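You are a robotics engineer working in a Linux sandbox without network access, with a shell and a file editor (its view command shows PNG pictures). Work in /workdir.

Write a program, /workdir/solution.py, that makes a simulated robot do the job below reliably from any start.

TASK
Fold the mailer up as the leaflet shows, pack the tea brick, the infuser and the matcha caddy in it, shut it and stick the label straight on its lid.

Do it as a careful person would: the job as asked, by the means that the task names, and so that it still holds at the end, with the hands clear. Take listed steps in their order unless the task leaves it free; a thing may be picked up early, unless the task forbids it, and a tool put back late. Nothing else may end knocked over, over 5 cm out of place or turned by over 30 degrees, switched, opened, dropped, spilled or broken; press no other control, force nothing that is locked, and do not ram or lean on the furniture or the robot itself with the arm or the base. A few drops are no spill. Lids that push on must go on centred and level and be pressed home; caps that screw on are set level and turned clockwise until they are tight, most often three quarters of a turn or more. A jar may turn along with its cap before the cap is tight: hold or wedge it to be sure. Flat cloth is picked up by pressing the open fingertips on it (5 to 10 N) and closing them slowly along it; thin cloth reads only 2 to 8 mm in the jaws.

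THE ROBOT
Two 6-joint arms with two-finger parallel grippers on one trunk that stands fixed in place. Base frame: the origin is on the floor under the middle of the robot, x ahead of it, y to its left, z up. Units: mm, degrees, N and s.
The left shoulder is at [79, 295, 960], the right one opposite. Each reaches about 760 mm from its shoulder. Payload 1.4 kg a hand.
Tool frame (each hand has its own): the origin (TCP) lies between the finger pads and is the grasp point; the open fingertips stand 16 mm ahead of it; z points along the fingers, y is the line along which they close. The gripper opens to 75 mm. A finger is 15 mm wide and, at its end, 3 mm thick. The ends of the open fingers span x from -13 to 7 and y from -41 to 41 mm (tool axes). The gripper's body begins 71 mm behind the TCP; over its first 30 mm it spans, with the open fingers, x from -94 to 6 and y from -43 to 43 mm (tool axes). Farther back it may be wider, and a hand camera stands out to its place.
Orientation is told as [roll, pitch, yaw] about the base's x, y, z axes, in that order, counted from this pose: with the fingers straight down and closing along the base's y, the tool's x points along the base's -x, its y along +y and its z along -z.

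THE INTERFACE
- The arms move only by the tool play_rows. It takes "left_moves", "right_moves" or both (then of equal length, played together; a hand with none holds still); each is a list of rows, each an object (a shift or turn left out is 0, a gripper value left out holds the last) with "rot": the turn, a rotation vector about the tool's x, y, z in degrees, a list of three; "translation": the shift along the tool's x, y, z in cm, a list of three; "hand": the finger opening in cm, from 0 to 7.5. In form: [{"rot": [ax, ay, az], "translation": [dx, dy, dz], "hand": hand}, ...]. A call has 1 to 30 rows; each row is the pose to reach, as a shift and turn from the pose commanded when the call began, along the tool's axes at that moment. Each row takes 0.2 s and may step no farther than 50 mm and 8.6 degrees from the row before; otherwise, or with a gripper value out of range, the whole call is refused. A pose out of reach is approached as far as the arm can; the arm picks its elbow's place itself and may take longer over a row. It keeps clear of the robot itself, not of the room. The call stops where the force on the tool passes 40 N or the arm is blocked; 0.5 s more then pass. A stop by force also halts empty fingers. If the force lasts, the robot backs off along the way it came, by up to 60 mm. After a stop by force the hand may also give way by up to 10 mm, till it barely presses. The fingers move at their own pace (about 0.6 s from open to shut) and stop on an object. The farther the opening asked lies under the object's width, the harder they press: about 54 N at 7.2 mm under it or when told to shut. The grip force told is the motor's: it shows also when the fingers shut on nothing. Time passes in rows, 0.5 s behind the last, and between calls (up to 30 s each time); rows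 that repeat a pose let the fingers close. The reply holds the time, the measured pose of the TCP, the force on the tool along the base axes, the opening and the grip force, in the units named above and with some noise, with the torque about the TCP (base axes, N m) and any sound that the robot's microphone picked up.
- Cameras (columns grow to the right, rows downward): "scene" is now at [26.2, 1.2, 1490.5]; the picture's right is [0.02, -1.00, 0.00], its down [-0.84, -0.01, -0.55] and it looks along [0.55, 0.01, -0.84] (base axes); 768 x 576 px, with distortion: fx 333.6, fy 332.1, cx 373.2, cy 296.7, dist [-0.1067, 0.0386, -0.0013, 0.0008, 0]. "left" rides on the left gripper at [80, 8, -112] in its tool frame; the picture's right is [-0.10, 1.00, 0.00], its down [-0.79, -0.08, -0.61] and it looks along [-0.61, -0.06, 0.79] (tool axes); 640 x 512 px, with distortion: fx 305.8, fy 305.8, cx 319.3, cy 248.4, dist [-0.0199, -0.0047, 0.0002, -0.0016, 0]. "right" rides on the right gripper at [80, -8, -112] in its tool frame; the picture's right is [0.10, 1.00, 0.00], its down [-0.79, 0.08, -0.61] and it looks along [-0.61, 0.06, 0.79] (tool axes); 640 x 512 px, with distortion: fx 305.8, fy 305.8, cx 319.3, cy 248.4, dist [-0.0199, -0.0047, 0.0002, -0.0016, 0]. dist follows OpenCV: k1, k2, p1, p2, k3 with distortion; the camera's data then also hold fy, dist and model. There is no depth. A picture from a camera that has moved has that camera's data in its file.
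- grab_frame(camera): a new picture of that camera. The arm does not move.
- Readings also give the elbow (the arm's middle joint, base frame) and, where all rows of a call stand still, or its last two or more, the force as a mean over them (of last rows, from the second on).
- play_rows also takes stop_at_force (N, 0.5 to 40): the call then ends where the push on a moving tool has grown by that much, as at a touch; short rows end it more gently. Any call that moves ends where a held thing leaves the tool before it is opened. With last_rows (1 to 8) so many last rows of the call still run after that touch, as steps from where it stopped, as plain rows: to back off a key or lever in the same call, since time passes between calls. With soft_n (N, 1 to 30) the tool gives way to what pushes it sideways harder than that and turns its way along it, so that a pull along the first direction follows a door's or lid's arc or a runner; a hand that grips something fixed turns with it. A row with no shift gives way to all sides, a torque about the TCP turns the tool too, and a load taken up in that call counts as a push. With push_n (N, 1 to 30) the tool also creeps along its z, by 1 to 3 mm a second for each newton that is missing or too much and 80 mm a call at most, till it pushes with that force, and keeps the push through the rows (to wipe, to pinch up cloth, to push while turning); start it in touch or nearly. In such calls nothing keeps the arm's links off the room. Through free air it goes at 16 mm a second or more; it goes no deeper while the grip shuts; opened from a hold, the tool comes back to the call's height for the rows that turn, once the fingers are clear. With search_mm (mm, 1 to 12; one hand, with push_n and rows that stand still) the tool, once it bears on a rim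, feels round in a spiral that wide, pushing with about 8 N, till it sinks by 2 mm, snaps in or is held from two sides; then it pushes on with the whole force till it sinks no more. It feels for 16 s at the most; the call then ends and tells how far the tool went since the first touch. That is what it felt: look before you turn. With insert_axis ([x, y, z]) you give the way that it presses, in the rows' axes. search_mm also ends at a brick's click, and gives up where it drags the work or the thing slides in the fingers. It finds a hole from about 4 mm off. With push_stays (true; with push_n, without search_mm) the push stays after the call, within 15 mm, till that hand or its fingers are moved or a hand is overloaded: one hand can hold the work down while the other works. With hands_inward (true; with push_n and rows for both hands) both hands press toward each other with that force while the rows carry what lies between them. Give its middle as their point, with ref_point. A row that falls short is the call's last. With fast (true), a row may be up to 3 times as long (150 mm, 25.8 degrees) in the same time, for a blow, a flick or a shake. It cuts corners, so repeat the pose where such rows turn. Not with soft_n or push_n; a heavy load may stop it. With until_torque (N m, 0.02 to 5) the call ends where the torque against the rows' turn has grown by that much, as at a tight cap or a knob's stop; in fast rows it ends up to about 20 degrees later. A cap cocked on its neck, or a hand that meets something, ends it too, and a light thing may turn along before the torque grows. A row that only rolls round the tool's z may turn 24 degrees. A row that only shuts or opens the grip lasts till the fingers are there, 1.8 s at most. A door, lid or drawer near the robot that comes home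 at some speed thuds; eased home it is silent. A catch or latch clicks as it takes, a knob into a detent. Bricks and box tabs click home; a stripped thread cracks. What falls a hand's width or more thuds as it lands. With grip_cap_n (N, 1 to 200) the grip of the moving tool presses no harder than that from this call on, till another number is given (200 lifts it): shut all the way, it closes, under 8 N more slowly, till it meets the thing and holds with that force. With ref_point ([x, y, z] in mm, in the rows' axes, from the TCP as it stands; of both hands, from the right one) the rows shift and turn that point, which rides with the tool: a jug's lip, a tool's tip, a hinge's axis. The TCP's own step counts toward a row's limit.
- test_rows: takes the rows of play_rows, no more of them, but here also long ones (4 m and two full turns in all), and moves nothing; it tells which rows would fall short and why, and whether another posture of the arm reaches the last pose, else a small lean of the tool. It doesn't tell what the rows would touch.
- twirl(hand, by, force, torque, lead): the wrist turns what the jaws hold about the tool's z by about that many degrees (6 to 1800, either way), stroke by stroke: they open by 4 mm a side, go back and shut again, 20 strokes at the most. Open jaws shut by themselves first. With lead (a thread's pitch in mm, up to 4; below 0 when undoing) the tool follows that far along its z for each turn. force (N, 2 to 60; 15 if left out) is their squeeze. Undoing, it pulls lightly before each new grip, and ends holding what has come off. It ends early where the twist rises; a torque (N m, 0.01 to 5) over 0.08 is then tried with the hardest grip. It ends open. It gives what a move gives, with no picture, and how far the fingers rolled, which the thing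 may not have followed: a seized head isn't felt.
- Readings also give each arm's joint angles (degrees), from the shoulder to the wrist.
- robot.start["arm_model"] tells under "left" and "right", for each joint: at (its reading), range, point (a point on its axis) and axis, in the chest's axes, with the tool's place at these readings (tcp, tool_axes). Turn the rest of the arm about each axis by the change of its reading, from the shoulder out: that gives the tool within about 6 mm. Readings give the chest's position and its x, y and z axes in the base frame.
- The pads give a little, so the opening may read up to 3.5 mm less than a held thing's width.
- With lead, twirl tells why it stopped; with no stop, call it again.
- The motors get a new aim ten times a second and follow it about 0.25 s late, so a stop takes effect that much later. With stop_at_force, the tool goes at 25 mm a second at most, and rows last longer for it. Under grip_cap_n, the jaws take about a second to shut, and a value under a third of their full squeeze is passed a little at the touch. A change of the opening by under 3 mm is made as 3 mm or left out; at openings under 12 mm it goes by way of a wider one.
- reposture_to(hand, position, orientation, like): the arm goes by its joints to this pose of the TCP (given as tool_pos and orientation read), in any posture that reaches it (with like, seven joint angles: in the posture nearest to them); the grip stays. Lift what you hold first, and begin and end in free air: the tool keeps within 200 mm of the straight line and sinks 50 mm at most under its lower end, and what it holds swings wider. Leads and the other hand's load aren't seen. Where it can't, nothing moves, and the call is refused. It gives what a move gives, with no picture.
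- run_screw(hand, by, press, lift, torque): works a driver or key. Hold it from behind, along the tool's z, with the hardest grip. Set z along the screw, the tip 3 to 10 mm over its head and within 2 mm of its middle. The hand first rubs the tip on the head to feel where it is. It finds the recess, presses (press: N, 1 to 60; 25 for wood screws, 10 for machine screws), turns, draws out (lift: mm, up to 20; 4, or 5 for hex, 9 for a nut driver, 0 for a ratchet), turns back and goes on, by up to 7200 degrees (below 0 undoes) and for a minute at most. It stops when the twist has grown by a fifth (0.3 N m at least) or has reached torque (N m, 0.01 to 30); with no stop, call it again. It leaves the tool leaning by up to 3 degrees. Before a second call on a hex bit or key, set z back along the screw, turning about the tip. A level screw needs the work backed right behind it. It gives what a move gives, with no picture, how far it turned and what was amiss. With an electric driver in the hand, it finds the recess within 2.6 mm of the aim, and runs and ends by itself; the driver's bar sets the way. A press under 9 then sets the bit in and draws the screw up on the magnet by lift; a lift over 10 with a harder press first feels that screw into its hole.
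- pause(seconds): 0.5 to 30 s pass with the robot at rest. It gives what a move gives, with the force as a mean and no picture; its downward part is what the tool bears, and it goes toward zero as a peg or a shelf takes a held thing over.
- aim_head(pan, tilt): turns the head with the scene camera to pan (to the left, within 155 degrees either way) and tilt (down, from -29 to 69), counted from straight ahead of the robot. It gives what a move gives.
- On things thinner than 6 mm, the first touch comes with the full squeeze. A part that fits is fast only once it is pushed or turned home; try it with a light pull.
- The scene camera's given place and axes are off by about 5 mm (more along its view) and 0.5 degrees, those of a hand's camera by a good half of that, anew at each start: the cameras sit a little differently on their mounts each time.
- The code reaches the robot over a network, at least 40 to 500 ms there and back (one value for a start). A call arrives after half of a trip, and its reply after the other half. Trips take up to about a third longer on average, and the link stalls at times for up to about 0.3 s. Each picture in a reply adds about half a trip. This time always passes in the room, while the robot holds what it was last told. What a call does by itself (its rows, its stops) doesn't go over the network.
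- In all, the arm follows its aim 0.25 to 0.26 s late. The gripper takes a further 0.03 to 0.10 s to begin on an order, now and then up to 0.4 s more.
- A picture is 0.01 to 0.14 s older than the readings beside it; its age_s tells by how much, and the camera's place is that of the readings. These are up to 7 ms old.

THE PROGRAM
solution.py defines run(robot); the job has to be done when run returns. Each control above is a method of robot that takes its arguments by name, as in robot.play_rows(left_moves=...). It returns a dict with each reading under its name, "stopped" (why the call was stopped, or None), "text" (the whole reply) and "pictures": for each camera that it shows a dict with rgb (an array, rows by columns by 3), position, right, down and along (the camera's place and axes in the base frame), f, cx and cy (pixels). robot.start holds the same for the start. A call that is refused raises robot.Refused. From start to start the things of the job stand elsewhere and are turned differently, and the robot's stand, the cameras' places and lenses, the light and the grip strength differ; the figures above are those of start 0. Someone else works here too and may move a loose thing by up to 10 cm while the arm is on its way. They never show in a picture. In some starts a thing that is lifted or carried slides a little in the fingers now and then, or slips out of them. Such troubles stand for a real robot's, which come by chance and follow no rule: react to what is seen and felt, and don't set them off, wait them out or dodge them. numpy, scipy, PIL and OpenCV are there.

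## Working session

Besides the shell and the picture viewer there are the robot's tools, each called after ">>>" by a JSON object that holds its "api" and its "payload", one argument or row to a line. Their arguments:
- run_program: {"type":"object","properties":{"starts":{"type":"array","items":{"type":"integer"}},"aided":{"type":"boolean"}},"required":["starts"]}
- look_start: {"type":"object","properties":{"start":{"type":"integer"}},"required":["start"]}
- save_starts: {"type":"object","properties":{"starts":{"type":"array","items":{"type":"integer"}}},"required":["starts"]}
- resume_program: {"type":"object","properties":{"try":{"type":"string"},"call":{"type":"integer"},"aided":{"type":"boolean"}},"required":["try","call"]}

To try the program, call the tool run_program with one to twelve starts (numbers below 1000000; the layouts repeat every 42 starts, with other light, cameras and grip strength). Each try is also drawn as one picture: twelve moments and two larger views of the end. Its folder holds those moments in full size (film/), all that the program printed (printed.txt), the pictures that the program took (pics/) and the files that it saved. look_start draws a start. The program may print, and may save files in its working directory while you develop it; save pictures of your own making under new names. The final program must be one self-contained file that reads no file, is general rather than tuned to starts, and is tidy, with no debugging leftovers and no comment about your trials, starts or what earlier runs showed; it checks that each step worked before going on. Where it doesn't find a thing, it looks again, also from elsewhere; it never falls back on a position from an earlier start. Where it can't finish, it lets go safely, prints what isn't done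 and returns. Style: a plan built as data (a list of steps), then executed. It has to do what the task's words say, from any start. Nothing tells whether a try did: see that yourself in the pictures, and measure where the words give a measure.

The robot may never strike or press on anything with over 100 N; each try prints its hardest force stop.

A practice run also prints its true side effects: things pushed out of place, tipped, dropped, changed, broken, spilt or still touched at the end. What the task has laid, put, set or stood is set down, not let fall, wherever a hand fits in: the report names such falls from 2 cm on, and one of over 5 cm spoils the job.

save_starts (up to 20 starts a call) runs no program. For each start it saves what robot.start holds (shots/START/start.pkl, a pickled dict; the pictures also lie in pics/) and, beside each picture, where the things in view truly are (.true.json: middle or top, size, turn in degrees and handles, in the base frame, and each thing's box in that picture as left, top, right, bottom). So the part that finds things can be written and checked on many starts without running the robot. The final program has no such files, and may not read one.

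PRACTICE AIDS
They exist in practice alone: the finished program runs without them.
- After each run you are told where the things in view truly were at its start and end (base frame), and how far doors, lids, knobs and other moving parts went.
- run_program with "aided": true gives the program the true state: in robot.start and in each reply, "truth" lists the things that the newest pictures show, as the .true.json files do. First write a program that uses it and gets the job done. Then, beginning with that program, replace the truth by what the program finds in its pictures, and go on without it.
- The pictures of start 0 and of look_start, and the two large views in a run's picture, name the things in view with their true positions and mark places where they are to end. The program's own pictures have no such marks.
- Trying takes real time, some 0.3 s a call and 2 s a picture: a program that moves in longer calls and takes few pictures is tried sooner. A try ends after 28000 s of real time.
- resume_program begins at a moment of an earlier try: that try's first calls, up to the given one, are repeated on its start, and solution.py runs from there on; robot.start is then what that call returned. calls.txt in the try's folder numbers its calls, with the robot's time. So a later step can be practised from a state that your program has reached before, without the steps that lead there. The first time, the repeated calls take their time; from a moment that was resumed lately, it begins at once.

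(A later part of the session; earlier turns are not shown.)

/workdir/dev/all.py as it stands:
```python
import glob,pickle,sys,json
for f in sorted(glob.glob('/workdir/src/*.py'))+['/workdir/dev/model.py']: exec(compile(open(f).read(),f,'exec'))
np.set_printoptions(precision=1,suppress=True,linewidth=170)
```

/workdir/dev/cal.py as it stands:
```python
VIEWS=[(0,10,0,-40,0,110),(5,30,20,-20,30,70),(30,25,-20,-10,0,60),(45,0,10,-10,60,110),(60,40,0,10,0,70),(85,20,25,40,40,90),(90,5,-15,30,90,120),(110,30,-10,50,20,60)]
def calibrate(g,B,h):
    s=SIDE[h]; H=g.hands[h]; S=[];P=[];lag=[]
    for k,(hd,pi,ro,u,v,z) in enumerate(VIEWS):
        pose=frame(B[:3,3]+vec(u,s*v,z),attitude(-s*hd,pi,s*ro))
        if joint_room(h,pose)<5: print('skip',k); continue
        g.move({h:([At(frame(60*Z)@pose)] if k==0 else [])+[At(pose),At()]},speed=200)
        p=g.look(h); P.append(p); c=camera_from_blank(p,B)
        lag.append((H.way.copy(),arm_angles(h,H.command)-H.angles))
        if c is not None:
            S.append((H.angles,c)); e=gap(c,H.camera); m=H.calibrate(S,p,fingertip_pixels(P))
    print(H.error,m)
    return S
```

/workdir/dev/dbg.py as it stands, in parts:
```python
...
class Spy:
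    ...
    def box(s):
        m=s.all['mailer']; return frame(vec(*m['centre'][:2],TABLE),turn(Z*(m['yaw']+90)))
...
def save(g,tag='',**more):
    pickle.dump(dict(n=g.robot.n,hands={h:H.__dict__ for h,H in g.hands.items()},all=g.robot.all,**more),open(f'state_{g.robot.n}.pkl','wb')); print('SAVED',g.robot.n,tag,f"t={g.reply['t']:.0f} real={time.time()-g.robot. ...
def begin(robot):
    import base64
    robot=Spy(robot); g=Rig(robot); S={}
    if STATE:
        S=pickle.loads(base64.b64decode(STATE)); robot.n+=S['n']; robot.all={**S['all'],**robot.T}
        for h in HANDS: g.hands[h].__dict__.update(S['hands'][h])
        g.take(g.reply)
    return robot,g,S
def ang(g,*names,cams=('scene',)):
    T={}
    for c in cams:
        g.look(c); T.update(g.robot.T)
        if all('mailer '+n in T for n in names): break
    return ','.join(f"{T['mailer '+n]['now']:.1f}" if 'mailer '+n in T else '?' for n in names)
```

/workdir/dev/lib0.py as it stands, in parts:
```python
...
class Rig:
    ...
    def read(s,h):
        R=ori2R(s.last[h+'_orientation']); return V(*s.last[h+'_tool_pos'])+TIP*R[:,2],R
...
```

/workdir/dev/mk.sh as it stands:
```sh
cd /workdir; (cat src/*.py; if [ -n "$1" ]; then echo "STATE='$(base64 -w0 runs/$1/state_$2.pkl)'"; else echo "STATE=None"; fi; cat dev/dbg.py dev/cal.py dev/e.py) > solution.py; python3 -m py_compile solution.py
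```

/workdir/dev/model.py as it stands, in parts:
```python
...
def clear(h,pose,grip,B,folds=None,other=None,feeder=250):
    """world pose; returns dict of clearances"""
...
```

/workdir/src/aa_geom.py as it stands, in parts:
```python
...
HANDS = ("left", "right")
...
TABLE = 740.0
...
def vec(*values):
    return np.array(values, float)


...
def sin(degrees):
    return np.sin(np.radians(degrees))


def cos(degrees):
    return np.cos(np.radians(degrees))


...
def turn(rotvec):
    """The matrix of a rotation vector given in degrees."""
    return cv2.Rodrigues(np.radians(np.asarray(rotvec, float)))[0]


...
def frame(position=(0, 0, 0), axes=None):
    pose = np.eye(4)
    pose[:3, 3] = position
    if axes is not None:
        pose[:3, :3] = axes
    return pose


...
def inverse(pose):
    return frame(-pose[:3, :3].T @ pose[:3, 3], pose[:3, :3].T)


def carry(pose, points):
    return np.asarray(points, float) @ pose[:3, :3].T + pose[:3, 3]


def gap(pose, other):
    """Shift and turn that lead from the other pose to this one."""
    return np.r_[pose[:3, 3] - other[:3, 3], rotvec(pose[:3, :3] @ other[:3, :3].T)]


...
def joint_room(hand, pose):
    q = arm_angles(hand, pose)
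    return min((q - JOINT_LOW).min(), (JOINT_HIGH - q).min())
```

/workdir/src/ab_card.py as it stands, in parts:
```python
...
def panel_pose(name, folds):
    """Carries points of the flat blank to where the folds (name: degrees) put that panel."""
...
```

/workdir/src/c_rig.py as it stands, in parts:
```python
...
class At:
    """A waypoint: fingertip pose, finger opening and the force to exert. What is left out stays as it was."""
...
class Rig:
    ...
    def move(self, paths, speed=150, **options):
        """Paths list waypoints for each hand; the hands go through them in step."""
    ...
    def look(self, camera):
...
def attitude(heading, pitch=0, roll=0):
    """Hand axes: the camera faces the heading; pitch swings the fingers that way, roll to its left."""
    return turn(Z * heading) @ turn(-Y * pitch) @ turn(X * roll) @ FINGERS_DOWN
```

```bash
cd /workdir; cat > dev/t11.py <<'EOF'
exec(open('dev/all.py').read())
for name,edge,way,hd in (('front wall',(-110,60),(-1,0),-90),('left inner wall',(0,207),(0,1),0)):
  for x0 in (370,420):
    for pitch in (0,20,35):
      o=''
      for y0 in (-130,0,150):
        B=frame(vec(x0,y0,TABLE)); w=vec(*way,0); ax=np.cross(w,Z); R0=attitude(hd,pitch); s=-np.sign(R0[:,1]@w); A=vec(*edge,2.8)-w*69
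        for a in (0,30,45,60):
            k,v=min(clear('left',B@frame(A,turn(ax*a)@R0)@frame(-vec(2,s*34,0)),68,B).items(),key=lambda t:t[1]); o+=f' {k[:2]}:{v:.0f}'
        o+=' |'
      print(name,x0,pitch,o)
EOF
python3 dev/t11.py
```

```text
front wall 370 0  J4:35 J3:-41 J3:-114 J4:-263 | J4:54 J4:16 J4:-10 J4:-59 | J3:40 J4:25 J4:5 J4:-17 |
front wall 370 20  pl:65 J4:27 J3:-17 J3:-99 | J3:49 J4:33 J4:9 J4:-22 | J3:32 J4:30 J4:9 J4:-13 |
front wall 370 35  tr:42 tr:42 J4:29 J4:-17 | J3:38 tr:42 J4:23 J4:-5 | J3:30 J4:31 J4:11 J4:-10 |
front wall 420 0  J4:27 J3:-98 J3:-180 J4:-342 | J4:49 J4:4 J4:-45 J3:-123 | J3:52 J4:17 J4:-7 J4:-49 |
front wall 420 20  J4:60 J3:8 J3:-84 J3:-174 | J3:60 J4:23 J4:-7 J3:-69 | J6:43 J4:21 J4:-3 J4:-36 |
front wall 420 35  tr:42 J4:39 J3:3 J3:-93 | tr:42 J4:36 J4:9 J4:-37 | J6:34 J4:23 J4:0 J4:-26 |
left inner wall 370 0  J4:43 J4:-5 J3:-75 J3:-152 | tr:48 J4:27 J4:8 J4:-19 | tr:48 J4:48 J4:38 ta:20 |
left inner wall 370 20  tr:44 J4:26 J4:-5 J3:-79 | tr:44 ta:50 J4:34 J4:9 | J3:39 J3:43 ta:35 ta:17 |
left inner wall 370 35  pl:31 pl:31 J4:20 J4:-26 | pl:31 pl:31 ta:29 ta:13 | J3:23 J3:26 ta:29 ta:13 |
left inner wall 420 0  J4:34 J3:-55 J3:-131 J4:-310 | J4:45 J4:19 J4:-3 J4:-50 | tr:48 J4:41 J4:31 J4:14 |
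left inner wall 420 20  tr:44 J4:21 J3:-38 J3:-123 | tr:44 ta:50 J4:32 J4:6 | tr:44 ta:50 ta:35 ta:17 |
left inner wall 420 35  tr:36 ta:42 J4:20 J3:-44 | tr:36 ta:42 ta:29 ta:13 | J3:35 J3:37 ta:29 ta:13 |
```

```bash
cd /workdir; cat >> dev/dbg.py <<'EOF'
NAMES={'front':'front wall','back':'back wall','lid':'lid','tuck':'tuck flap',**{f'{s} {a}':f'{s} {b}' for s in HANDS for a,b in (('front ear','front ear'),('back ear','back ear'),('outer','outer wall'),('top','wall top'),('inner','inner wall'),('wing','lid wing'))}}
def folds_now(g,cams=('scene',),tag=None):
    T={}
    for c in cams: g.look(c); T.update(g.robot.T)
    f={k:g.robot.all['mailer '+n]['now'] for k,n in NAMES.items() if 'mailer '+n in g.robot.all}
    m=g.robot.all['mailer']
    if tag is not None: print(g.robot.n,tag,' '.join(f"{''.join(w[0] for w in k.split())}={v:.0f}{'' if 'mailer '+NAMES[k] in T else '?'}" for k,v in f.items() if abs(v)>1.5),m['centre'],m['yaw']+90,m['tilt'],'' if 'mailer' in T else '?')
    return f
EOF
cat > dev/e.py <<'EOF'
def run(robot):
    robot,g,S=begin(robot); H=g.hands['left']
    P=lambda p,R,off=(2,0,0),grip=None,push=None,**k: At(B@frame(vec(*p),R)@frame(-vec(*off)),grip,push,**k)
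    C=('scene','left')
    B=robot.box(); way=-X; ax=np.cross(way,Z); R0=attitude(-90,30); s=-np.sign(R0[:,1]@way)
    A=vec(-110,60,2.8)-way*69; R=lambda a:turn(ax*(a-2.3))@R0
    g.move(dict(left=[P(A+70*Z,R(0),(0,s*37.5,0),75),P(A+10*Z,R(0),(0,s*37.5,0))]))
    g.move(dict(left=[P(A,R(0),(0,s*37.5,0),speed=20),At(push=-22*Z),P(A,R(0),(0,s*34.5,0),55,rows=6),P(A,R(20),(0,s*32,0),35),P(A,R(42),(0,s*30,0))]),grip_cap_n=10); folds_now(g,C,'rolled'); print(H.opening)
    g.move(dict(left=[At(push=-3*Z),At(grip=75,rows=3),At(frame(60*Z)@H.goal,push=0),P((100,200,120),attitude(-90,60))]),grip_cap_n=200); folds_now(g,C,'free')
    B=robot.box(); L=attitude(80,40)
    g.move(dict(right=[P((-88,-75,70),L,grip=0),P((-88,-75,20),L),P((-88,-75,2.8),L,speed=20),At(push=-15*Z)])); f=folds_now(g,C,'seesaw')
    print(robot.all['mailer left lid wing']); save(g)
EOF
sh dev/mk.sh 006_start1 31
```

```text
(no output)
```

>>> {"api": "resume_program", "payload": {
  "try": "006_start1",
  "call": 31,
  "aided": true
}}

```text
start 1: the program ran to its end; ended at 68 s after 10 calls; force stops 0; side effects: to box front is still touched; picture: runs/020_start1/film.png
truly, at the start (base frame, mm): mailer middle [392.0, -33.0, 741.0], turned -89.0 degrees; tea brick middle [466.0, 345.0, 755.0], turned -75.0 degrees; mailer inside top [396.0, -33.0, 743.0], turned -89.0 degrees; infuser middle [546.0, 365.0, 757.0], turned -79.0 degrees; matcha caddy middle [386.0, 338.0, 757.0], turned -79.0 degrees; label middle [458.0, -340.0, 815.0], turned -92.0 degrees; label feeder middle [498.0, -341.0, 777.0], turned -92.0 degrees; mailer right inner wall middle [396.0, -215.0, 741.0], turned to 0.0 degrees (shut 90.0, open 0.0); mailer right wall top middle [395.0, -185.0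, 741.0], turned to 0.0 degrees (shut 90.0, open 0.0); order tray middle [470.0, 349.0, 744.0], turned -79.0 degrees; mailer right front ear middle [313.0, -149.0, 741.0], turned to -0.0 degrees (shut 90.0, open 0.0); mailer right outer wall middle [395.0, -154.0, 741.0], turned to -0.0 degrees (shut 90.0, open 0.0); mailer right back ear middle [476.0, -146.0, 741.0], turned to 0.0 degrees (shut 90.0, open 0.0); mailer front wall middle [309.0, -35.0, 741.0], turned to 0.0 degrees (shut 90.0, open 0.0)
truly, at the end (base frame, mm): mailer middle [392.0, -32.0, 742.0], turned -89.0 degrees; tea brick middle [466.0, 345.0, 755.0], turned -75.0 degrees; mailer inside top [396.0, -32.0, 744.0], turned -89.0 degrees; infuser middle [546.0, 365.0, 757.0], turned -79.0 degrees; matcha caddy middle [386.0, 338.0, 757.0], turned -79.0 degrees; label middle [458.0, -340.0, 815.0], turned -92.0 degrees; mailer right front ear middle [312.0, -147.0, 741.0], turned to 0.1 degrees (shut 90.0, open 0.0); mailer front wall middle [309.0, -33.0, 741.0], turned to 0.6 degrees (shut 90.0, open 0.0); mailer right outer wall middle [394.0, -153.0, 742.0], turned to 0.2 degrees (shut 90.0, open 0.0); mailer right wall top middle [394.0, -184.0, 742.0], turned to -0.0 degrees (shut 90.0, open 0.0); mailer right inner wall middle [395.0, -214.0, 742.0], turned to -0.0 degrees (shut 90.0, open 0.0); mailer left back ear middle [471.0, 84.0, 743.0], turned to 0.0 degrees (shut 90.0, open 0.0); mailer left inner wall middle [389.0, 150.0, 742.0], turned to -0.0 degrees (shut 90.0, open 0.0); mailer right back ear middle [475.0, -145.0, 743.0], turned to 0.0 degrees (shut 90.0, open 0.0); mailer left wall top middle [389.0, 120.0, 742.0], turned to -0.0 degrees (shut 90.0, open 0.0); mailer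 left lid wing middle [555.0, 73.0, 743.0], turned to 0.0 degrees (shut 90.0, open 0.0)
truly, parts that move: mailer right inner wall turns from 90 (shut) to 0 (open) degrees: 0 at the start, 0 to 0 on the way, -0 at the end; mailer right wall top turns from 90 (shut) to 0 (open) degrees: 0 at the start, 0 to 0 on the way, -0 at the end; mailer right front ear turns from 90 (shut) to 0 (open) degrees: -0 at the start, -0 to 0.1 on the way, 0.1 at the end; mailer right outer wall turns from 90 (shut) to 0 (open) degrees: -0 at the start, -0 to 0.2 on the way, 0.2 at the end; mailer right back ear turns from 90 (shut) to 0 (open) degrees: 0 at the start, 0 to 0 on the way, 0 at the end; mailer front wall turns from 90 (shut) to 0 (open) degrees: 0 at the start, 0 to 2.2 on the way, 0.6 at the end; mailer left inner wall turns from 90 (shut) to 0 (open) degrees: 0 at the start, 0 to 0 on the way, -0 at the end; mailer left wall top turns from 90 (shut) to 0 (open) degrees: 0 at the start, 0 to 0 on the way, -0 at the end
35 rolled f=2 [390.0, -34.0, 741.0] 1.0 0 
38.2
38 free f=2? [390.0, -34.0, 742.0] 1.0 0 
41 seesaw  [392.0, -32.0, 742.0] 1.0 1 
{'name': 'mailer left lid wing', 'centre': [555.0, 73.0, 743.0], 'handles': [[567.0, 91.0, 743.0]], 'moves': 'turns', 'axis': [1.0, 0.02, 0.0], 'pivot': [553.0, 53.0, 743.0], 'now': 0.0, 'shut_open': [90.0, 0.0]}
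SAVED 41  t=68 real=31
```

```bash
cd /workdir; cat > dev/e.py <<'EOF'
def run(robot):
    robot,g,S=begin(robot); H=g.hands['left']
    P=lambda p,R,off=(2,0,0),grip=None,push=None,**k: At(B@frame(vec(*p),R)@frame(-vec(*off)),grip,push,**k)
    way=-X; ax=np.cross(way,Z); first=True
    for pitch,tilt,cap,N in ((30,2.3,10,22),(30,6,10,22),(30,6,6,22),(30,6,16,22),(20,6,10,22),(10,6,10,22),(0,6,10,22),(0,6,16,22),(0,6,10,14),(20,10,10,22),(20,6,10,14)):
        g.look('scene'); B=robot.box(); R0=attitude(-90,pitch); s=-np.sign(R0[:,1]@way)
        A=vec(-110,60,2.8)-way*69; R=lambda a:turn(ax*(a-tilt))@R0; o=''
        def rep():
            a=ang(g,'front wall',cams=('left','scene')); I=inverse(B)
            return f" | {carry(I@H.pose,[(0,s*H.opening/2,0),(0,-s*H.opening/2,0)])[:,::2].ravel()} {H.opening} {a}"
        g.move(dict(left=[P(A+70*Z,R(0),(0,s*37.5,0),75)]*first+[P(A+15*Z,R(0),(0,s*37.5,0)),P(A,R(0),(0,s*37.5,0),speed=20),At(push=-N*Z),P(A,R(0),(0,s*34.5,0),55,rows=6)]),grip_cap_n=cap); o+=rep(); first=False
        g.move(dict(left=[P(A,R(8+tilt),(0,s*33.5,0),35)])); o+=rep()
        g.move(dict(left=[P(A,R(0),(0,s*33.5,0)),At(push=-3*Z),At(grip=75,rows=3),At(frame(15*Z)@H.goal,push=0)]))
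        print(pitch,tilt,cap,N,o)
EOF
sh dev/mk.sh 006_start1 31
```

```text
(no output)
```

>>> {"api": "resume_program", "payload": {
  "try": "006_start1",
  "call": 31,
  "aided": true
}}

```text
start 1: the program ran to its end; ended at 162 s after 66 calls; force stops 0; side effects: none; picture: runs/021_start1/film.png
truly, at the start (base frame, mm): mailer middle [392.0, -33.0, 741.0], turned -89.0 degrees; tea brick middle [466.0, 345.0, 755.0], turned -75.0 degrees; mailer inside top [396.0, -33.0, 743.0], turned -89.0 degrees; infuser middle [546.0, 365.0, 757.0], turned -79.0 degrees; matcha caddy middle [386.0, 338.0, 757.0], turned -79.0 degrees; label middle [458.0, -340.0, 815.0], turned -92.0 degrees; label feeder middle [498.0, -341.0, 777.0], turned -92.0 degrees; mailer right inner wall middle [396.0, -215.0, 741.0], turned to 0.0 degrees (shut 90.0, open 0.0); mailer right wall top middle [395.0, -185.0, 741.0], turned to 0.0 degrees (shut 90.0, open 0.0); order tray middle [470.0, 349.0, 744.0], turned -79.0 degrees; mailer right front ear middle [313.0, -149.0, 741.0], turned to -0.0 degrees (shut 90.0, open 0.0); mailer right outer wall middle [395.0, -154.0, 741.0], turned to -0.0 degrees (shut 90.0, open 0.0); mailer right back ear middle [476.0, -146.0, 741.0], turned to 0.0 degrees (shut 90.0, open 0.0); mailer front wall middle [309.0, -35.0, 741.0], turned to 0.0 degrees (shut 90.0, open 0.0)
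truly, at the end (base frame, mm): mailer middle [379.0, -37.0, 742.0], turned -88.0 degrees; mailer inside top [383.0, -37.0, 743.0], turned -88.0 degrees; label middle [458.0, -340.0, 815.0], turned -92.0 degrees; mailer left front ear middle [294.0, 75.0, 745.0], turned to 0.2 degrees (shut 90.0, open 0.0); mailer front wall middle [297.0, -40.0, 746.0], turned to 8.6 degrees (shut 90.0, open 0.0); mailer left outer wall middle [375.0, 84.0, 742.0], turned to 0.4 degrees (shut 90.0, open 0.0); mailer left wall top middle [374.0, 115.0, 742.0], turned to -0.0 degrees (shut 90.0, open 0.0); mailer left inner wall middle [373.0, 145.0, 742.0], turned to -0.0 degrees (shut 90.0, open 0.0); mailer left back ear middle [457.0, 80.0, 742.0], turned to 0.2 degrees (shut 90.0, open 0.0); mailer back wall middle [462.0, -34.0, 742.0], turned to -0.0 degrees (shut 90.0, open 0.0); mailer right front ear middle [301.0, -154.0, 746.0], turned to 0.4 degrees (shut 90.0, open 0.0); mailer right outer wall middle [383.0, -158.0, 742.0], turned to 0.2 degrees (shut 90.0, open 0.0); mailer right inner wall middle [385.0, -219.0, 742.0], turned to -0.0 degrees (shut 90.0, open 0.0); label feeder middle [498.0, -341.0, 777.0], turned -92.0 degrees; mailer right wall top middle [384.0, -189.0, 742.0], turned to -0.1 degrees (shut 90.0, open 0.0); mailer right back ear middle [464.0, -148.0, 742.0], turned to 0.4 degrees (shut 90.0, open 0.0)
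truly, parts that move: mailer right inner wall turns from 90 (shut) to 0 (open) degrees: 0 at the start, 0 to 0 on the way, -0 at the end; mailer right wall top turns from 90 (shut) to 0 (open) degrees: 0 at the start, -0.1 to 0 on the way, -0.1 at the end; mailer right front ear turns from 90 (shut) to 0 (open) degrees: -0 at the start, -0 to 0.4 on the way, 0.4 at the end; mailer right outer wall turns from 90 (shut) to 0 (open) degrees: -0 at the start, -0 to 0.3 on the way, 0.2 at the end; mailer right back ear turns from 90 (shut) to 0 (open) degrees: 0 at the start, 0 to 0.4 on the way, 0.4 at the end; mailer front wall turns from 90 (shut) to 0 (open) degrees: 0 at the start, 0 to 22.7 on the way, 8.6 at the end; mailer left inner wall turns from 90 (shut) to 0 (open) degrees: 0 at the start, 0 to 0 on the way, -0 at the end; mailer left wall top turns from 90 (shut) to 0 (open) degrees: 0 at the start, 0 to 0 on the way, -0 at the end
30 2.3 10 22  | [ -51.9   -3.8 -119.2   -3.9] 67.3 0.4 | [ -48.7   -0.5 -115.2    8.9] 67.2 11.3
30 6 10 22  | [ -65.9   -5.3 -122.3   -5.9] 56.4 0.1 | [ -59.8    0.5 -114.9   10.1] 55.9 11.6
30 6 6 22  | [ -65.3   -5.5 -121.7   -6.1] 56.4 0.2 | [ -61.9    0.8 -114.1   10.2] 53.0 11.7
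30 6 16 22  | [ -65.4   -5.2 -121.8   -5.8] 56.4 0.3 | [ -59.8    0.4 -114.3   10.1] 55.4 12.1
20 6 10 22  | [ -65.    -2.2 -120.6   -3.5] 55.6 0.1 | [ -62.9    0.  -104.3    6.9] 42.0 0.1
10 6 10 22  | [ -45.9   -1.8 -118.3   -9.6] 72.8 0.2 | [ -45.8   -0.3 -104.     6.8] 58.7 0.2
0 6 10 22  | [ -44.3   -1.6 -108.7   -9.5] 64.9 0.8 | [ -43.5   -1.2 -107.4    6. ] 64.3 18.0
0 6 16 22  | [ -43.6   -1.5 -108.5   -9.7] 65.5 2.5 | [ -42.7   -1.  -106.6    6.5] 64.4 20.2
0 6 10 14  | [ -44.1   -0.2 -108.5   -7.7] 64.8 6.4 | [ -48.     0.6 -106.     8.7] 58.5 19.9
20 10 10 22  | [ -47.8   -2.4 -114.7  -14.4] 68.0 7.5 | [ -46.1   -0.3 -110.     7.1] 64.4 20.1
20 6 10 14  | [ -47.4    0.4 -112.5   -6.6] 65.5 7.3 | [ -49.3    1.8 -107.9   10.4] 59.2 22.7
```

```bash
cd /workdir; cat > dev/e.py <<'EOF'
def run(robot):
    robot,g,S=begin(robot); H=g.hands['left']
    P=lambda p,R,off=(2,0,0),grip=None,push=None,**k: At(B@frame(vec(*p),R)@frame(-vec(*off)),grip,push,**k)
    C=('scene','left')
    B=robot.box(); way=-X; ax=np.cross(way,Z); R0=attitude(-90,25); s=-np.sign(R0[:,1]@way)
    A=vec(-110,60,2.8)-way*70; R=lambda a:turn(ax*(a-1.5))@R0
    g.move(dict(left=[P(A+70*Z,R(0),(0,s*37.5,0),75),P(A+10*Z,R(0),(0,s*37.5,0))]))
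    g.move(dict(left=[P(A,R(0),(0,s*37.5,0),speed=20),At(push=-27*Z),P(A,R(0),(0,s*34.5,0),40,rows=6)]),grip_cap_n=10); print(H.opening)
    g.move(dict(left=[P(A,R(20),(0,s*33,0)),P(A,R(42),(0,s*31,0))])); folds_now(g,C,'rolled'); print(H.opening)
    g.move(dict(left=[At(grip=75,rows=3),At(push=0),At(frame(60*Z)@H.goal),P((100,200,120),attitude(-90,60))]),grip_cap_n=200); folds_now(g,C,'free')
    B=robot.box(); L=attitude(80,40)
    g.move(dict(right=[P((-88,-75,70),L,grip=0),P((-88,-75,20),L),P((-88,-75,2.8),L,speed=20),At(push=-15*Z)])); f=folds_now(g,C,'seesaw')
    print(robot.all['mailer left lid wing']); save(g)
EOF
sh dev/mk.sh 006_start1 31
```

```text
(no output)
```

>>> {"api": "resume_program", "payload": {
  "try": "006_start1",
  "call": 31,
  "aided": true
}}

```text
start 1: the program ran to its end; ended at 70 s after 11 calls; force stops 0; side effects: to box front is still touched; picture: runs/022_start1/film.png
truly, at the start (base frame, mm): mailer middle [392.0, -33.0, 741.0], turned -89.0 degrees; tea brick middle [466.0, 345.0, 755.0], turned -75.0 degrees; mailer inside top [396.0, -33.0, 743.0], turned -89.0 degrees; infuser middle [546.0, 365.0, 757.0], turned -79.0 degrees; matcha caddy middle [386.0, 338.0, 757.0], turned -79.0 degrees; label middle [458.0, -340.0, 815.0], turned -92.0 degrees; label feeder middle [498.0, -341.0, 777.0], turned -92.0 degrees; mailer right inner wall middle [396.0, -215.0, 741.0], turned to 0.0 degrees (shut 90.0, open 0.0); mailer right wall top middle [395.0, -185.0, 741.0], turned to 0.0 degrees (shut 90.0, open 0.0); order tray middle [470.0, 349.0, 744.0], turned -79.0 degrees; mailer right front ear middle [313.0, -149.0, 741.0], turned to -0.0 degrees (shut 90.0, open 0.0); mailer right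 outer wall middle [395.0, -154.0, 741.0], turned to -0.0 degrees (shut 90.0, open 0.0); mailer right back ear middle [476.0, -146.0, 741.0], turned to 0.0 degrees (shut 90.0, open 0.0); mailer front wall middle [309.0, -35.0, 741.0], turned to 0.0 degrees (shut 90.0, open 0.0)
truly, at the end (base frame, mm): mailer middle [392.0, -32.0, 742.0], turned -89.0 degrees; tea brick middle [466.0, 345.0, 755.0], turned -75.0 degrees; mailer inside top [396.0, -32.0, 743.0], turned -89.0 degrees; infuser middle [546.0, 365.0, 757.0], turned -79.0 degrees; matcha caddy middle [386.0, 338.0, 757.0], turned -79.0 degrees; label middle [458.0, -340.0, 815.0], turned -92.0 degrees; mailer right front ear middle [313.0, -148.0, 742.0], turned to 0.1 degrees (shut 90.0, open 0.0); mailer front wall middle [310.0, -33.0, 742.0], turned to 0.0 degrees (shut 90.0, open 0.0); mailer right outer wall middle [395.0, -153.0, 742.0], turned to 0.1 degrees (shut 90.0, open 0.0); mailer right wall top middle [395.0, -183.0, 742.0], turned to -0.0 degrees (shut 90.0, open 0.0); mailer right inner wall middle [396.0, -214.0, 742.0], turned to -0.0 degrees (shut 90.0, open 0.0); mailer left back ear middle [471.0, 84.0, 742.0], turned to 0.0 degrees (shut 90.0, open 0.0); mailer left inner wall middle [388.0, 150.0, 742.0], turned to -0.0 degrees (shut 90.0, open 0.0); mailer right back ear middle [476.0, -144.0, 742.0], turned to -0.0 degrees (shut 90.0, open 0.0); mailer left wall top middle [389.0, 120.0, 742.0], turned to -0.0 degrees (shut 90.0, open 0.0); mailer left lid wing middle [556.0, 74.0, 742.0], turned to -0.0 degrees (shut 90.0, open 0.0)
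truly, parts that move: mailer right inner wall turns from 90 (shut) to 0 (open) degrees: 0 at the start, 0 to 0 on the way, -0 at the end; mailer right wall top turns from 90 (shut) to 0 (open) degrees: 0 at the start, 0 to 0 on the way, -0 at the end; mailer right front ear turns from 90 (shut) to 0 (open) degrees: -0 at the start, -0 to 0.1 on the way, 0.1 at the end; mailer right outer wall turns from 90 (shut) to 0 (open) degrees: -0 at the start, -0 to 0.1 on the way, 0.1 at the end; mailer right back ear turns from 90 (shut) to 0 (open) degrees: 0 at the start, 0 to 0 on the way, -0 at the end; mailer front wall turns from 90 (shut) to 0 (open) degrees: 0 at the start, 0 to 0.5 on the way, 0 at the end; mailer left inner wall turns from 90 (shut) to 0 (open) degrees: 0 at the start, 0 to 0 on the way, -0 at the end; mailer left wall top turns from 90 (shut) to 0 (open) degrees: 0 at the start, 0 to 0 on the way, -0 at the end
69.4
36 rolled  [391.0, -33.0, 741.0] 1.0 0 
40.3
39 free  [391.0, -33.0, 742.0] 1.0 0 
42 seesaw  [392.0, -32.0, 742.0] 1.0 0 
{'name': 'mailer left lid wing', 'centre': [556.0, 74.0, 742.0], 'handles': [[567.0, 92.0, 742.0]], 'moves': 'turns', 'axis': [1.0, 0.02, 0.0], 'pivot': [553.0, 54.0, 742.0], 'now': -0.0, 'shut_open': [90.0, 0.0]}
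SAVED 42  t=69 real=33
```

```bash
cd /workdir; cat > dev/e.py <<'EOF'
def run(robot):
    robot,g,S=begin(robot); H=g.hands['left']; sys.stdout=open('log.txt','w',1)
    P=lambda p,R,off=(2,0,0),grip=None,push=None,**k: At(B@frame(vec(*p),R)@frame(-vec(*off)),grip,push,**k)
    way=-X; ax=np.cross(way,Z); first=True
    for pitch,tilt,cap,N in ((25,1.5,10,27),(25,6,10,27),(25,1.5,18,27),(0,1.5,10,27),(12,1.5,10,27),(35,1.5,10,27),(-15,1.5,10,27)):
        g.look('scene'); B=robot.box(); R0=attitude(-90,pitch); s=-np.sign(R0[:,1]@way)
        A=vec(-110,60,2.8)-way*70; R=lambda a:turn(ax*(a-tilt))@R0; print(pitch,tilt,cap,N,B[:2,3])
        def rep(t):
            a=ang(g,'front wall',cams=('left','scene')); I=inverse(B)
            print('  ',t,carry(I@H.pose,[(0,s*H.opening/2,0),(0,-s*H.opening/2,0)])[:,::2].ravel(),H.force,H.opening,g.reply['left_gripper_force'],a)
        g.move(dict(left=[P(A+70*Z,R(0),(0,s*37.5,0),75)]*first+[P(A+15*Z,R(0),(0,s*37.5,0)),P(A,R(0),(0,s*37.5,0),speed=20),At(push=-N*Z),P(A,R(0),(0,s*34.5,0),40,rows=6)]),grip_cap_n=cap); rep(0); first=False
        for a in (1,3,5,8):
            g.move(dict(left=[P(A,R(a+tilt),(0,s*34,0))])); rep(a)
            if H.opening<50: break
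        g.move(dict(left=[P(A,R(0),(0,s*33.5,0)),At(push=-3*Z),At(grip=75,rows=3),At(frame(15*Z)@H.goal,push=0)]))
EOF
sh dev/mk.sh 006_start1 31
```

```text
(no output)
```

>>> {"api": "resume_program", "payload": {
  "try": "006_start1",
  "call": 31,
  "aided": true
}}

```text
start 1: the program ran to its end; ended at 143 s after 84 calls; force stops 0; side effects: none; picture: runs/023_start1/film.png
truly, at the start (base frame, mm): mailer middle [392.0, -33.0, 741.0], turned -89.0 degrees; tea brick middle [466.0, 345.0, 755.0], turned -75.0 degrees; mailer inside top [396.0, -33.0, 743.0], turned -89.0 degrees; infuser middle [546.0, 365.0, 757.0], turned -79.0 degrees; matcha caddy middle [386.0, 338.0, 757.0], turned -79.0 degrees; label middle [458.0, -340.0, 815.0], turned -92.0 degrees; label feeder middle [498.0, -341.0, 777.0], turned -92.0 degrees; mailer right inner wall middle [396.0, -215.0, 741.0], turned to 0.0 degrees (shut 90.0, open 0.0); mailer right wall top middle [395.0, -185.0, 741.0], turned to 0.0 degrees (shut 90.0, open 0.0); order tray middle [470.0, 349.0, 744.0], turned -79.0 degrees; mailer right front ear middle [313.0, -149.0, 741.0], turned to -0.0 degrees (shut 90.0, open 0.0); mailer right outer wall middle [395.0, -154.0, 741.0], turned to -0.0 degrees (shut 90.0, open 0.0); mailer right back ear middle [476.0, -146.0, 741.0], turned to 0.0 degrees (shut 90.0, open 0.0); mailer front wall middle [309.0, -35.0, 741.0], turned to 0.0 degrees (shut 90.0, open 0.0)
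truly, at the end (base frame, mm): mailer middle [396.0, -34.0, 741.0], turned -90.0 degrees; tea brick middle [466.0, 345.0, 755.0], turned -75.0 degrees; mailer inside top [400.0, -34.0, 743.0], turned -90.0 degrees; infuser middle [546.0, 365.0, 757.0], turned -79.0 degrees; matcha caddy middle [386.0, 338.0, 757.0], turned -79.0 degrees; label middle [458.0, -340.0, 815.0], turned -92.0 degrees; mailer front wall middle [313.0, -33.0, 742.0], turned to 1.3 degrees (shut 90.0, open 0.0); mailer left front ear middle [315.0, 81.0, 742.0], turned to 0.1 degrees (shut 90.0, open 0.0); mailer left outer wall middle [397.0, 87.0, 742.0], turned to 0.2 degrees (shut 90.0, open 0.0); mailer left wall top middle [397.0, 118.0, 742.0], turned to -0.0 degrees (shut 90.0, open 0.0); mailer left inner wall middle [397.0, 148.0, 742.0], turned to -0.0 degrees (shut 90.0, open 0.0); mailer back wall middle [479.0, -34.0, 742.0], turned to 0.0 degrees (shut 90.0, open 0.0); mailer left back ear middle [478.0, 80.0, 742.0], turned to 0.0 degrees (shut 90.0, open 0.0); mailer right front ear middle [314.0, -148.0, 742.0], turned to 0.4 degrees (shut 90.0, open 0.0); mailer right outer wall middle [395.0, -155.0, 742.0], turned to 0.3 degrees (shut 90.0, open 0.0); mailer right wall top middle [395.0, -186.0, 742.0], turned to -0.2 degrees (shut 90.0, open 0.0)
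truly, parts that move: mailer right inner wall turns from 90 (shut) to 0 (open) degrees: 0 at the start, 0 to 0 on the way, -0 at the end; mailer right wall top turns from 90 (shut) to 0 (open) degrees: 0 at the start, -0.2 to 0 on the way, -0.2 at the end; mailer right front ear turns from 90 (shut) to 0 (open) degrees: -0 at the start, -0 to 0.4 on the way, 0.4 at the end; mailer right outer wall turns from 90 (shut) to 0 (open) degrees: -0 at the start, -0 to 0.4 on the way, 0.3 at the end; mailer right back ear turns from 90 (shut) to 0 (open) degrees: 0 at the start, 0 to 0 on the way, 0 at the end; mailer front wall turns from 90 (shut) to 0 (open) degrees: 0 at the start, 0 to 11.8 on the way, 1.3 at the end; mailer left inner wall turns from 90 (shut) to 0 (open) degrees: 0 at the start, 0 to 0 on the way, -0 at the end; mailer left wall top turns from 90 (shut) to 0 (open) degrees: 0 at the start, 0 to 0 on the way, -0 at the end
```

```bash
cd /workdir; cat runs/023*/log.txt
```

```text
25 1.5 10 27 [392. -33.]
   0 [ -50.1   -6.4 -120.    -6.2] [-3.3 -1.1 25.6] 69.9 13.6 0.2
   1 [ -49.4   -5.9 -119.    -3.9] [-6.1 -1.9 23.5] 69.7 13.5 2.4
   3 [ -48.7   -5.6 -118.1   -1.5] [-5.8 -1.9 25.1] 69.5 12.9 4.7
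   5 [ -48.2   -4.8 -117.4    1.7] [-6.5 -2.1 24.5] 69.5 12.5 7.6
   8 [ -47.1   -4.1 -115.9    5.4] [-6.4 -3.  24.5] 69.4 11.3 11.0
25 6 10 27 [393. -34.]
   0 [ -67.1   -6.7 -122.3   -7.1] [-2.1 -0.5 29.2] 55.3 9.0 0.2
   1 [ -65.4   -6.3 -120.2   -2.8] [-6.9 -2.6 27.2] 54.9 7.2 4.6
   3 [ -64.9   -5.7 -119.3   -0.1] [-6.8 -1.8 29.1] 54.7 7.0 6.7
   5 [ -64.5   -5.6 -118.6    2. ] [-6.5 -2.8 26.6] 54.7 6.4 8.8
   8 [ -64.3   -4.3 -117.     5.7] [-5.8 -3.1 27. ] 53.6 15.5 11.8
25 1.5 18 27 [391. -34.]
   0 [ -51.7   -6.4 -119.9   -6.3] [-5.2 -1.4 26.3] 68.2 14.4 0.3
   1 [ -50.8   -6.2 -119.    -4. ] [-5.8 -2.  25.1] 68.2 14.9 2.7
   3 [ -50.4   -5.9 -118.3   -1.2] [-4.1 -2.6 25.3] 68.0 16.0 5.4
   5 [ -50.1   -5.8 -117.6    0.5] [-6.1 -2.5 27.2] 67.8 15.5 7.3
   8 [ -49.1   -5.3 -116.2    4.3] [-6.6 -2.7 25.2] 67.7 14.9 11.1
0 1.5 10 27 [391. -34.]
   0 [ -44.9   -2.5 -111.4   -4.4] [-4.3 -0.8 25.1] 66.5 8.3 1.2
   1 [ -44.6   -2.6 -110.9   -2.9] [-4.3  0.3 24.1] 66.3 8.0 3.1
   3 [ -44.4   -2.4 -110.4   -1. ] [-4.7 -0.9 24. ] 66.1 6.9 4.9
   5 [ -44.1   -2.2 -110.1    1.9] [-5.7  0.1 23.6] 66.1 6.0 7.8
   8 [ -44.    -2.1 -109.1    5.7] [-5.3  1.1 24.2] 65.6 11.0 11.8
12 1.5 10 27 [392. -33.]
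   0 [ -49.2   -3.3 -115.7   -4. ] [-4.9 -2.  26.1] 66.5 9.6 1.4
   1 [ -48.3   -3.4 -114.6   -2.1] [-7.6 -1.6 26.4] 66.3 9.2 3.7
   3 [ -47.7   -2.5 -113.7    1. ] [-6.  -1.2 25.5] 66.1 8.2 6.1
   5 [ -46.6   -2.2 -112.5    3.2] [-5.8 -2.4 24.9] 66.1 8.0 8.4
   8 [ -45.1   -1.5 -110.5    6.6] [-6.  -2.3 25.3] 66.0 6.9 11.7
35 1.5 10 27 [393. -33.]
   0 [ -52.9   -6.3 -121.8   -5.5] [-5.2 -1.9 26.7] 68.9 6.4 1.3
   1 [ -52.4   -6.2 -121.    -3.3] [-6.5 -2.6 25.2] 68.7 6.9 3.7
   3 [ -51.8   -5.7 -120.3   -0.6] [-6.5 -2.5 26.1] 68.7 5.8 6.2
   5 [ -52.1   -5.4 -119.4    1.8] [-6.2 -1.4 26.4] 67.7 10.5 8.5
   8 [ -51.5   -5.5 -118.2    4.5] [-5.6 -0.2 27.5] 67.5 9.1 11.7
-15 1.5 10 27 [395. -34.]
   0 [ -44.8   -1.1 -110.4   -3.3] [-2.3 -2.3 25.8] 65.6 13.4 1.3
   1 [ -44.7   -0.9 -110.3   -1.6] [-6.6  1.9 25.2] 65.6 13.1 2.9
   3 [ -44.7   -0.9 -110.2    0.7] [-5.8  1.6 24.8] 65.5 12.5 5.4
   5 [ -44.    -0.7 -109.4    2.8] [-5.7 -1.1 25.8] 65.5 11.9 7.6
   8 [ -43.7   -0.6 -108.6    6. ] [-5.1 -1.  25.8] 65.3 10.8 11.1
```

```bash
cd /workdir; cat > dev/e.py <<'EOF'
def run(robot):
    robot,g,S=begin(robot); H=g.hands['left']
    P=lambda p,R,off=(2,0,0),grip=None,push=None,**k: At(B@frame(vec(*p),R)@frame(-vec(*off)),grip,push,**k)
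    C=('scene','left')
    B=robot.box(); way=-X; ax=np.cross(way,Z); R0=attitude(-90,25); s=-np.sign(R0[:,1]@way)
    A=vec(-110,60,2.8)-way*70; R=lambda a:turn(ax*(a-1.5))@R0
    g.move(dict(left=[P(A+70*Z,R(0),(0,s*37.5,0),75),P(A+10*Z,R(0),(0,s*37.5,0))]))
    g.move(dict(left=[P(A,R(0),(0,s*37.5,0),speed=20),At(push=-27*Z),P(A,R(0),(0,s*34.5,0),40,rows=6),P(A,R(3),(0,s*34.5,0),rows=3)]),grip_cap_n=10); print(H.opening)
    for a in (12,22,32,42):
        g.move(dict(left=[P(A,R(a),(0,s*H.opening/2,0),rows=5)]),grip_cap_n=16); print(a,H.opening,g.reply['left_gripper_force'],H.force,ang(g,'front wall',cams=C[::-1]))
    g.move(dict(left=[At(grip=75,rows=3),At(push=0),At(frame(60*Z)@H.goal),P((100,200,120),attitude(-90,60))]),grip_cap_n=200); folds_now(g,C,'free')
    B=robot.box(); L=attitude(80,40)
    g.move(dict(right=[P((-88,-75,70),L,grip=0),P((-88,-75,20),L),P((-88,-75,2.8),L,speed=20),At(push=-15*Z)])); f=folds_now(g,C,'seesaw')
    print(robot.all['mailer left lid wing']); save(g)
EOF
sh dev/mk.sh 006_start1 31
```

```text
(no output)
```

>>> {"api": "resume_program", "payload": {
  "try": "006_start1",
  "call": 31,
  "aided": true
}}

```text
start 1: the program ran to its end; ended at 76 s after 16 calls; force stops 0; side effects: to box front is still touched; picture: runs/024_start1/film.png
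truly, at the start (base frame, mm): mailer middle [392.0, -33.0, 741.0], turned -89.0 degrees; tea brick middle [466.0, 345.0, 755.0], turned -75.0 degrees; mailer inside top [396.0, -33.0, 743.0], turned -89.0 degrees; infuser middle [546.0, 365.0, 757.0], turned -79.0 degrees; matcha caddy middle [386.0, 338.0, 757.0], turned -79.0 degrees; label middle [458.0, -340.0, 815.0], turned -92.0 degrees; label feeder middle [498.0, -341.0, 777.0], turned -92.0 degrees; mailer right inner wall middle [396.0, -215.0, 741.0], turned to 0.0 degrees (shut 90.0, open 0.0); mailer right wall top middle [395.0, -185.0, 741.0], turned to 0.0 degrees (shut 90.0, open 0.0); order tray middle [470.0, 349.0, 744.0], turned -79.0 degrees; mailer right front ear middle [313.0, -149.0, 741.0], turned to -0.0 degrees (shut 90.0, open 0.0); mailer right outer wall middle [395.0, -154.0, 741.0], turned to -0.0 degrees (shut 90.0, open 0.0); mailer right back ear middle [476.0, -146.0, 741.0], turned to 0.0 degrees (shut 90.0, open 0.0); mailer front wall middle [309.0, -35.0, 741.0], turned to 0.0 degrees (shut 90.0, open 0.0)
truly, at the end (base frame, mm): mailer middle [395.0, -34.0, 752.0], turned -89.0 degrees; tea brick middle [466.0, 345.0, 755.0], turned -75.0 degrees; mailer inside top [398.0, -34.0, 754.0], turned -89.0 degrees; infuser middle [546.0, 365.0, 757.0], turned -79.0 degrees; matcha caddy middle [386.0, 338.0, 757.0], turned -79.0 degrees; label middle [458.0, -340.0, 815.0], turned -92.0 degrees; mailer right front ear middle [316.0, -149.0, 741.0], turned to 0.1 degrees (shut 90.0, open 0.0); mailer front wall middle [313.0, -35.0, 742.0], turned to 11.0 degrees (shut 90.0, open 0.0); mailer right outer wall middle [396.0, -155.0, 753.0], turned to 1.5 degrees (shut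 90.0, open 0.0); mailer right wall top middle [396.0, -186.0, 754.0], turned to -0.0 degrees (shut 90.0, open 0.0); mailer right inner wall middle [397.0, -216.0, 754.0], turned to -0.0 degrees (shut 90.0, open 0.0); mailer left back ear middle [473.0, 82.0, 768.0], turned to 0.1 degrees (shut 90.0, open 0.0); mailer left inner wall middle [392.0, 148.0, 753.0], turned to -0.0 degrees (shut 90.0, open 0.0); mailer left lid wing middle [556.0, 71.0, 784.0], turned to 0.0 degrees (shut 90.0, open 0.0); mailer left wall top middle [392.0, 118.0, 753.0], turned to -0.0 degrees (shut 90.0, open 0.0); mailer right back ear middle [476.0, -147.0, 768.0], turned to 0.0 degrees (shut 90.0, open 0.0)
truly, parts that move: mailer right inner wall turns from 90 (shut) to 0 (open) degrees: 0 at the start, 0 to 0 on the way, -0 at the end; mailer right wall top turns from 90 (shut) to 0 (open) degrees: 0 at the start, 0 to 0 on the way, -0 at the end; mailer right front ear turns from 90 (shut) to 0 (open) degrees: -0 at the start, -0 to 0.1 on the way, 0.1 at the end; mailer right outer wall turns from 90 (shut) to 0 (open) degrees: -0 at the start, -0 to 1.5 on the way, 1.5 at the end; mailer right back ear turns from 90 (shut) to 0 (open) degrees: 0 at the start, 0 to 0 on the way, 0 at the end; mailer front wall turns from 90 (shut) to 0 (open) degrees: 0 at the start, 0 to 43.5 on the way, 11 at the end; mailer left inner wall turns from 90 (shut) to 0 (open) degrees: 0 at the start, 0 to 0 on the way, -0 at the end; mailer left wall top turns from 90 (shut) to 0 (open) degrees: 0 at the start, 0 to 0 on the way, -0 at the end
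69.4
12 68.7 13.0 [-6.6 -1.7 26.2] 14.2
22 67.3 11.8 [-7.  -1.5 26.7] 26.8
32 63.1 9.3 [-5.8 -0.6 28. ] 39.1
42 50.8 14.3 [-2.6 -2.4 25.2] 43.5
44 free f=44? [395.0, -34.0, 742.0] 1.0 0 
47 seesaw f=11 [395.0, -34.0, 752.0] 1.0 11 
{'name': 'mailer left lid wing', 'centre': [556.0, 71.0, 784.0], 'handles': [[567.0, 89.0, 786.0]], 'moves': 'turns', 'axis': [0.98, 0.01, 0.19], 'pivot': [553.0, 50.0, 783.0], 'now': 0.0, 'shut_open': [90.0, 0.0]}
SAVED 47  t=75 real=47
```

```bash
cd /workdir; tail -2 runs/024_start1/calls.txt; cat > dev/e.py <<'EOF'
def wingpose(w,e,l=0,phi=15,flip=-1,out=0):
    F=panel_pose('left wing',{'back':w,'left wing':e,'lid':l})
    z=-vec(sin(phi),cos(phi),0); y=Z*flip
    return F@frame(vec(178,100+out,1.4),np.column_stack([np.cross(y,z),y,z]))
def run(robot):
    robot,g,S=begin(robot); H=g.hands['left']; B=robot.box(); C=('scene','left','right')
    T=inverse(panel_pose('front',{'front':11}))
    p=B@T@wingpose(0,28); print(joint_room('left',p))
    g.move(dict(left=[At(frame(vec(-10,60,10))@p,50),At(frame(vec(0,40,0))@p),At(p,speed=50),At(grip=0,rows=6)])); folds_now(g,C,'pinch'); print(H.opening)
    for w,e,l in ((30,25,0),(60,10,0),(90,5,0),(120,5,0),(140,5,-20),(165,5,-45),(172,5,-52),(140,5,-40),(90,5,-20)):
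        p=B@wingpose(w,e,l); print(w,e,l,round(joint_room('left',p)),end=' ')
        g.move(dict(left=[At(p)]),speed=60); print(gap(H.pose,p),H.opening,end=' '); folds_now(g,C,'')
    g.move(dict(left=[At(grip=60,rows=4),At(B@wingpose(w,e,l,out=50))])); folds_now(g,C,'free'); save(g)
EOF
sh dev/mk.sh 024_start1 47
```

```text
46 75.2 s grab_frame
47 75.4 s grab_frame
```

>>> {"api": "resume_program", "payload": {
  "try": "024_start1",
  "call": 47,
  "aided": true
}}

```text
start 1: the program crashed; ended at 94 s after 25 calls; force stops 0; side effects: to box front is still touched; to box left back ear is still touched; to box right dust is still touched; picture: runs/025_start1/film.png
truly, at the start (base frame, mm): mailer middle [392.0, -33.0, 741.0], turned -89.0 degrees; tea brick middle [466.0, 345.0, 755.0], turned -75.0 degrees; mailer inside top [396.0, -33.0, 743.0], turned -89.0 degrees; infuser middle [546.0, 365.0, 757.0], turned -79.0 degrees; matcha caddy middle [386.0, 338.0, 757.0], turned -79.0 degrees; label middle [458.0, -340.0, 815.0], turned -92.0 degrees; label feeder middle [498.0, -341.0, 777.0], turned -92.0 degrees; mailer right inner wall middle [396.0, -215.0, 741.0], turned to 0.0 degrees (shut 90.0, open 0.0); mailer right wall top middle [395.0, -185.0, 741.0], turned to 0.0 degrees (shut 90.0, open 0.0); order tray middle [470.0, 349.0, 744.0], turned -79.0 degrees; mailer right front ear middle [313.0, -149.0, 741.0], turned to -0.0 degrees (shut 90.0, open 0.0); mailer right outer wall middle [395.0, -154.0, 741.0], turned to -0.0 degrees (shut 90.0, open 0.0); mailer right back ear middle [476.0, -146.0, 741.0], turned to 0.0 degrees (shut 90.0, open 0.0); mailer front wall middle [309.0, -35.0, 741.0], turned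 to 0.0 degrees (shut 90.0, open 0.0)
truly, at the end (base frame, mm): mailer middle [389.0, -37.0, 779.0], turned -93.0 degrees; mailer inside top [391.0, -38.0, 783.0], turned -93.0 degrees; infuser middle [546.0, 365.0, 757.0], turned -79.0 degrees; label middle [458.0, -340.0, 815.0], turned -92.0 degrees; mailer right front ear middle [316.0, -148.0, 742.0], turned to 0.4 degrees (shut 90.0, open 0.0); mailer left back ear middle [419.0, 74.0, 838.0], turned to 19.2 degrees (shut 90.0, open 0.0); mailer left lid wing middle [397.0, 64.0, 919.0], turned to 0.0 degrees (shut 90.0, open 0.0); mailer left outer wall middle [396.0, 83.0, 779.0], turned to 0.3 degrees (shut 90.0, open 0.0); mailer left wall top middle [398.0, 114.0, 780.0], turned to -0.0 degrees (shut 90.0, open 0.0); mailer right outer wall middle [382.0, -158.0, 780.0], turned to 2.3 degrees (shut 90.0, open 0.0); mailer front wall middle [321.0, -34.0, 742.0], turned to 42.1 degrees (shut 90.0, open 0.0); mailer left inner wall middle [400.0, 144.0, 780.0], turned to -0.0 degrees (shut 90.0, open 0.0); mailer right wall top middle [379.0, -189.0, 781.0], turned to -0.0 degrees (shut 90.0, open 0.0); mailer right inner wall middle [377.0, -219.0, 782.0], turned to -0.0 degrees (shut 90.0, open 0.0); mailer right back ear middle [414.0, -153.0, 841.0], turned to -0.8 degrees (shut 90.0, open 0.0); mailer left front ear middle [329.0, 80.0, 742.0], turned to 0.0 degrees (shut 90.0, open 0.0)
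truly, parts that move: mailer right inner wall turns from 90 (shut) to 0 (open) degrees: 0 at the start, 0 to 0 on the way, -0 at the end; mailer right wall top turns from 90 (shut) to 0 (open) degrees: 0 at the start, 0 to 0 on the way, -0 at the end; mailer right front ear turns from 90 (shut) to 0 (open) degrees: -0 at the start, -0 to 0.4 on the way, 0.4 at the end; mailer right outer wall turns from 90 (shut) to 0 (open) degrees: -0 at the start, -0 to 2.4 on the way, 2.3 at the end; mailer right back ear turns from 90 (shut) to 0 (open) degrees: 0 at the start, -0.8 to 0 on the way, -0.8 at the end; mailer front wall turns from 90 (shut) to 0 (open) degrees: 0 at the start, 0 to 48.4 on the way, 42.1 at the end; mailer left inner wall turns from 90 (shut) to 0 (open) degrees: 0 at the start, 0 to 0 on the way, -0 at the end; mailer left wall top turns from 90 (shut) to 0 (open) degrees: 0 at the start, 0 to 0 on the way, -0 at the end
-89.42749246678156
51 pinch f=14 lbe=29 ro=2 [394.0, -34.0, 755.0] 1.0 14 
1.9
30 25 0 21 [-31.4 -12.6  -3.9   1.    7.   -2. ] 1.9 55  f=16 lbe=28 ro=2 [408.0, -47.0, 757.0] -8.0 16 
60 10 0 19 [-15.9  -7.3  -2.9  -0.7   5.4  -0.9] 1.9 59  f=34 lbe=14 ro=2 [401.0, -47.0, 773.0] -8.0 34 
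90 5 0 20 [ 2.8 -2.5  9.1 -1.  -0.1 -0.4] 2.6 63  f=48 b=24 lbe=10 ro=2 [392.0, -44.0, 783.0] -8.0 48 
120 5 0 19 [23.   7.4 16.7 -0.8 -4.5  3.6] 2.6 67  f=47 b=60 lbe=16 ro=2 [389.0, -40.0, 782.0] -5.0 47 
140 5 -20 12 [32.1  9.  23.8 -1.  -7.3  5.4] 2.6 71  f=45 b=66 lbe=18 ro=2 [389.0, -39.0, 781.0] -4.0 45 
165 5 -45 3    NOTE 72 ['left hand out of reach, approached as far as the arm can: row 2 (row 2: joint 4 at its end (1 is at the shoulder); short by 14.0 mm and 1.0 degrees)']
Traceback (most recent call last):
  File "solution.py", line 585, in run
    g.move(dict(left=[At(p)]),speed=60); print(gap(H.pose,p),H.opening,end=' '); folds_now(g,C,'')
    ~~~~~~^^^^^^^^^^^^^^^^^^^^^^^^^^^^^
  File "solution.py", line 469, in move
    self.play({name: some[first:first + 30] for name, some in rows.items()}, options)
    ~~~~~~~~~^^^^^^^^^^^^^^^^^^^^^^^^^^^^^^^^^^^^^^^^^^^^^^^^^^^^^^^^^^^^^^^^^^^^^^^^
  File "solution.py", line 497, in play
    raise Trouble(self.reply["stopped"] or [l for l in self.reply["text"].split("\n") if "out of reach" in l][0])
<run_path>.Trouble: left hand out of reach, approached as far as the arm can: row 2 (row 2: joint 4 at its end (1 is at the shoulder); short by 14.0 mm and 1.0 degrees)
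```

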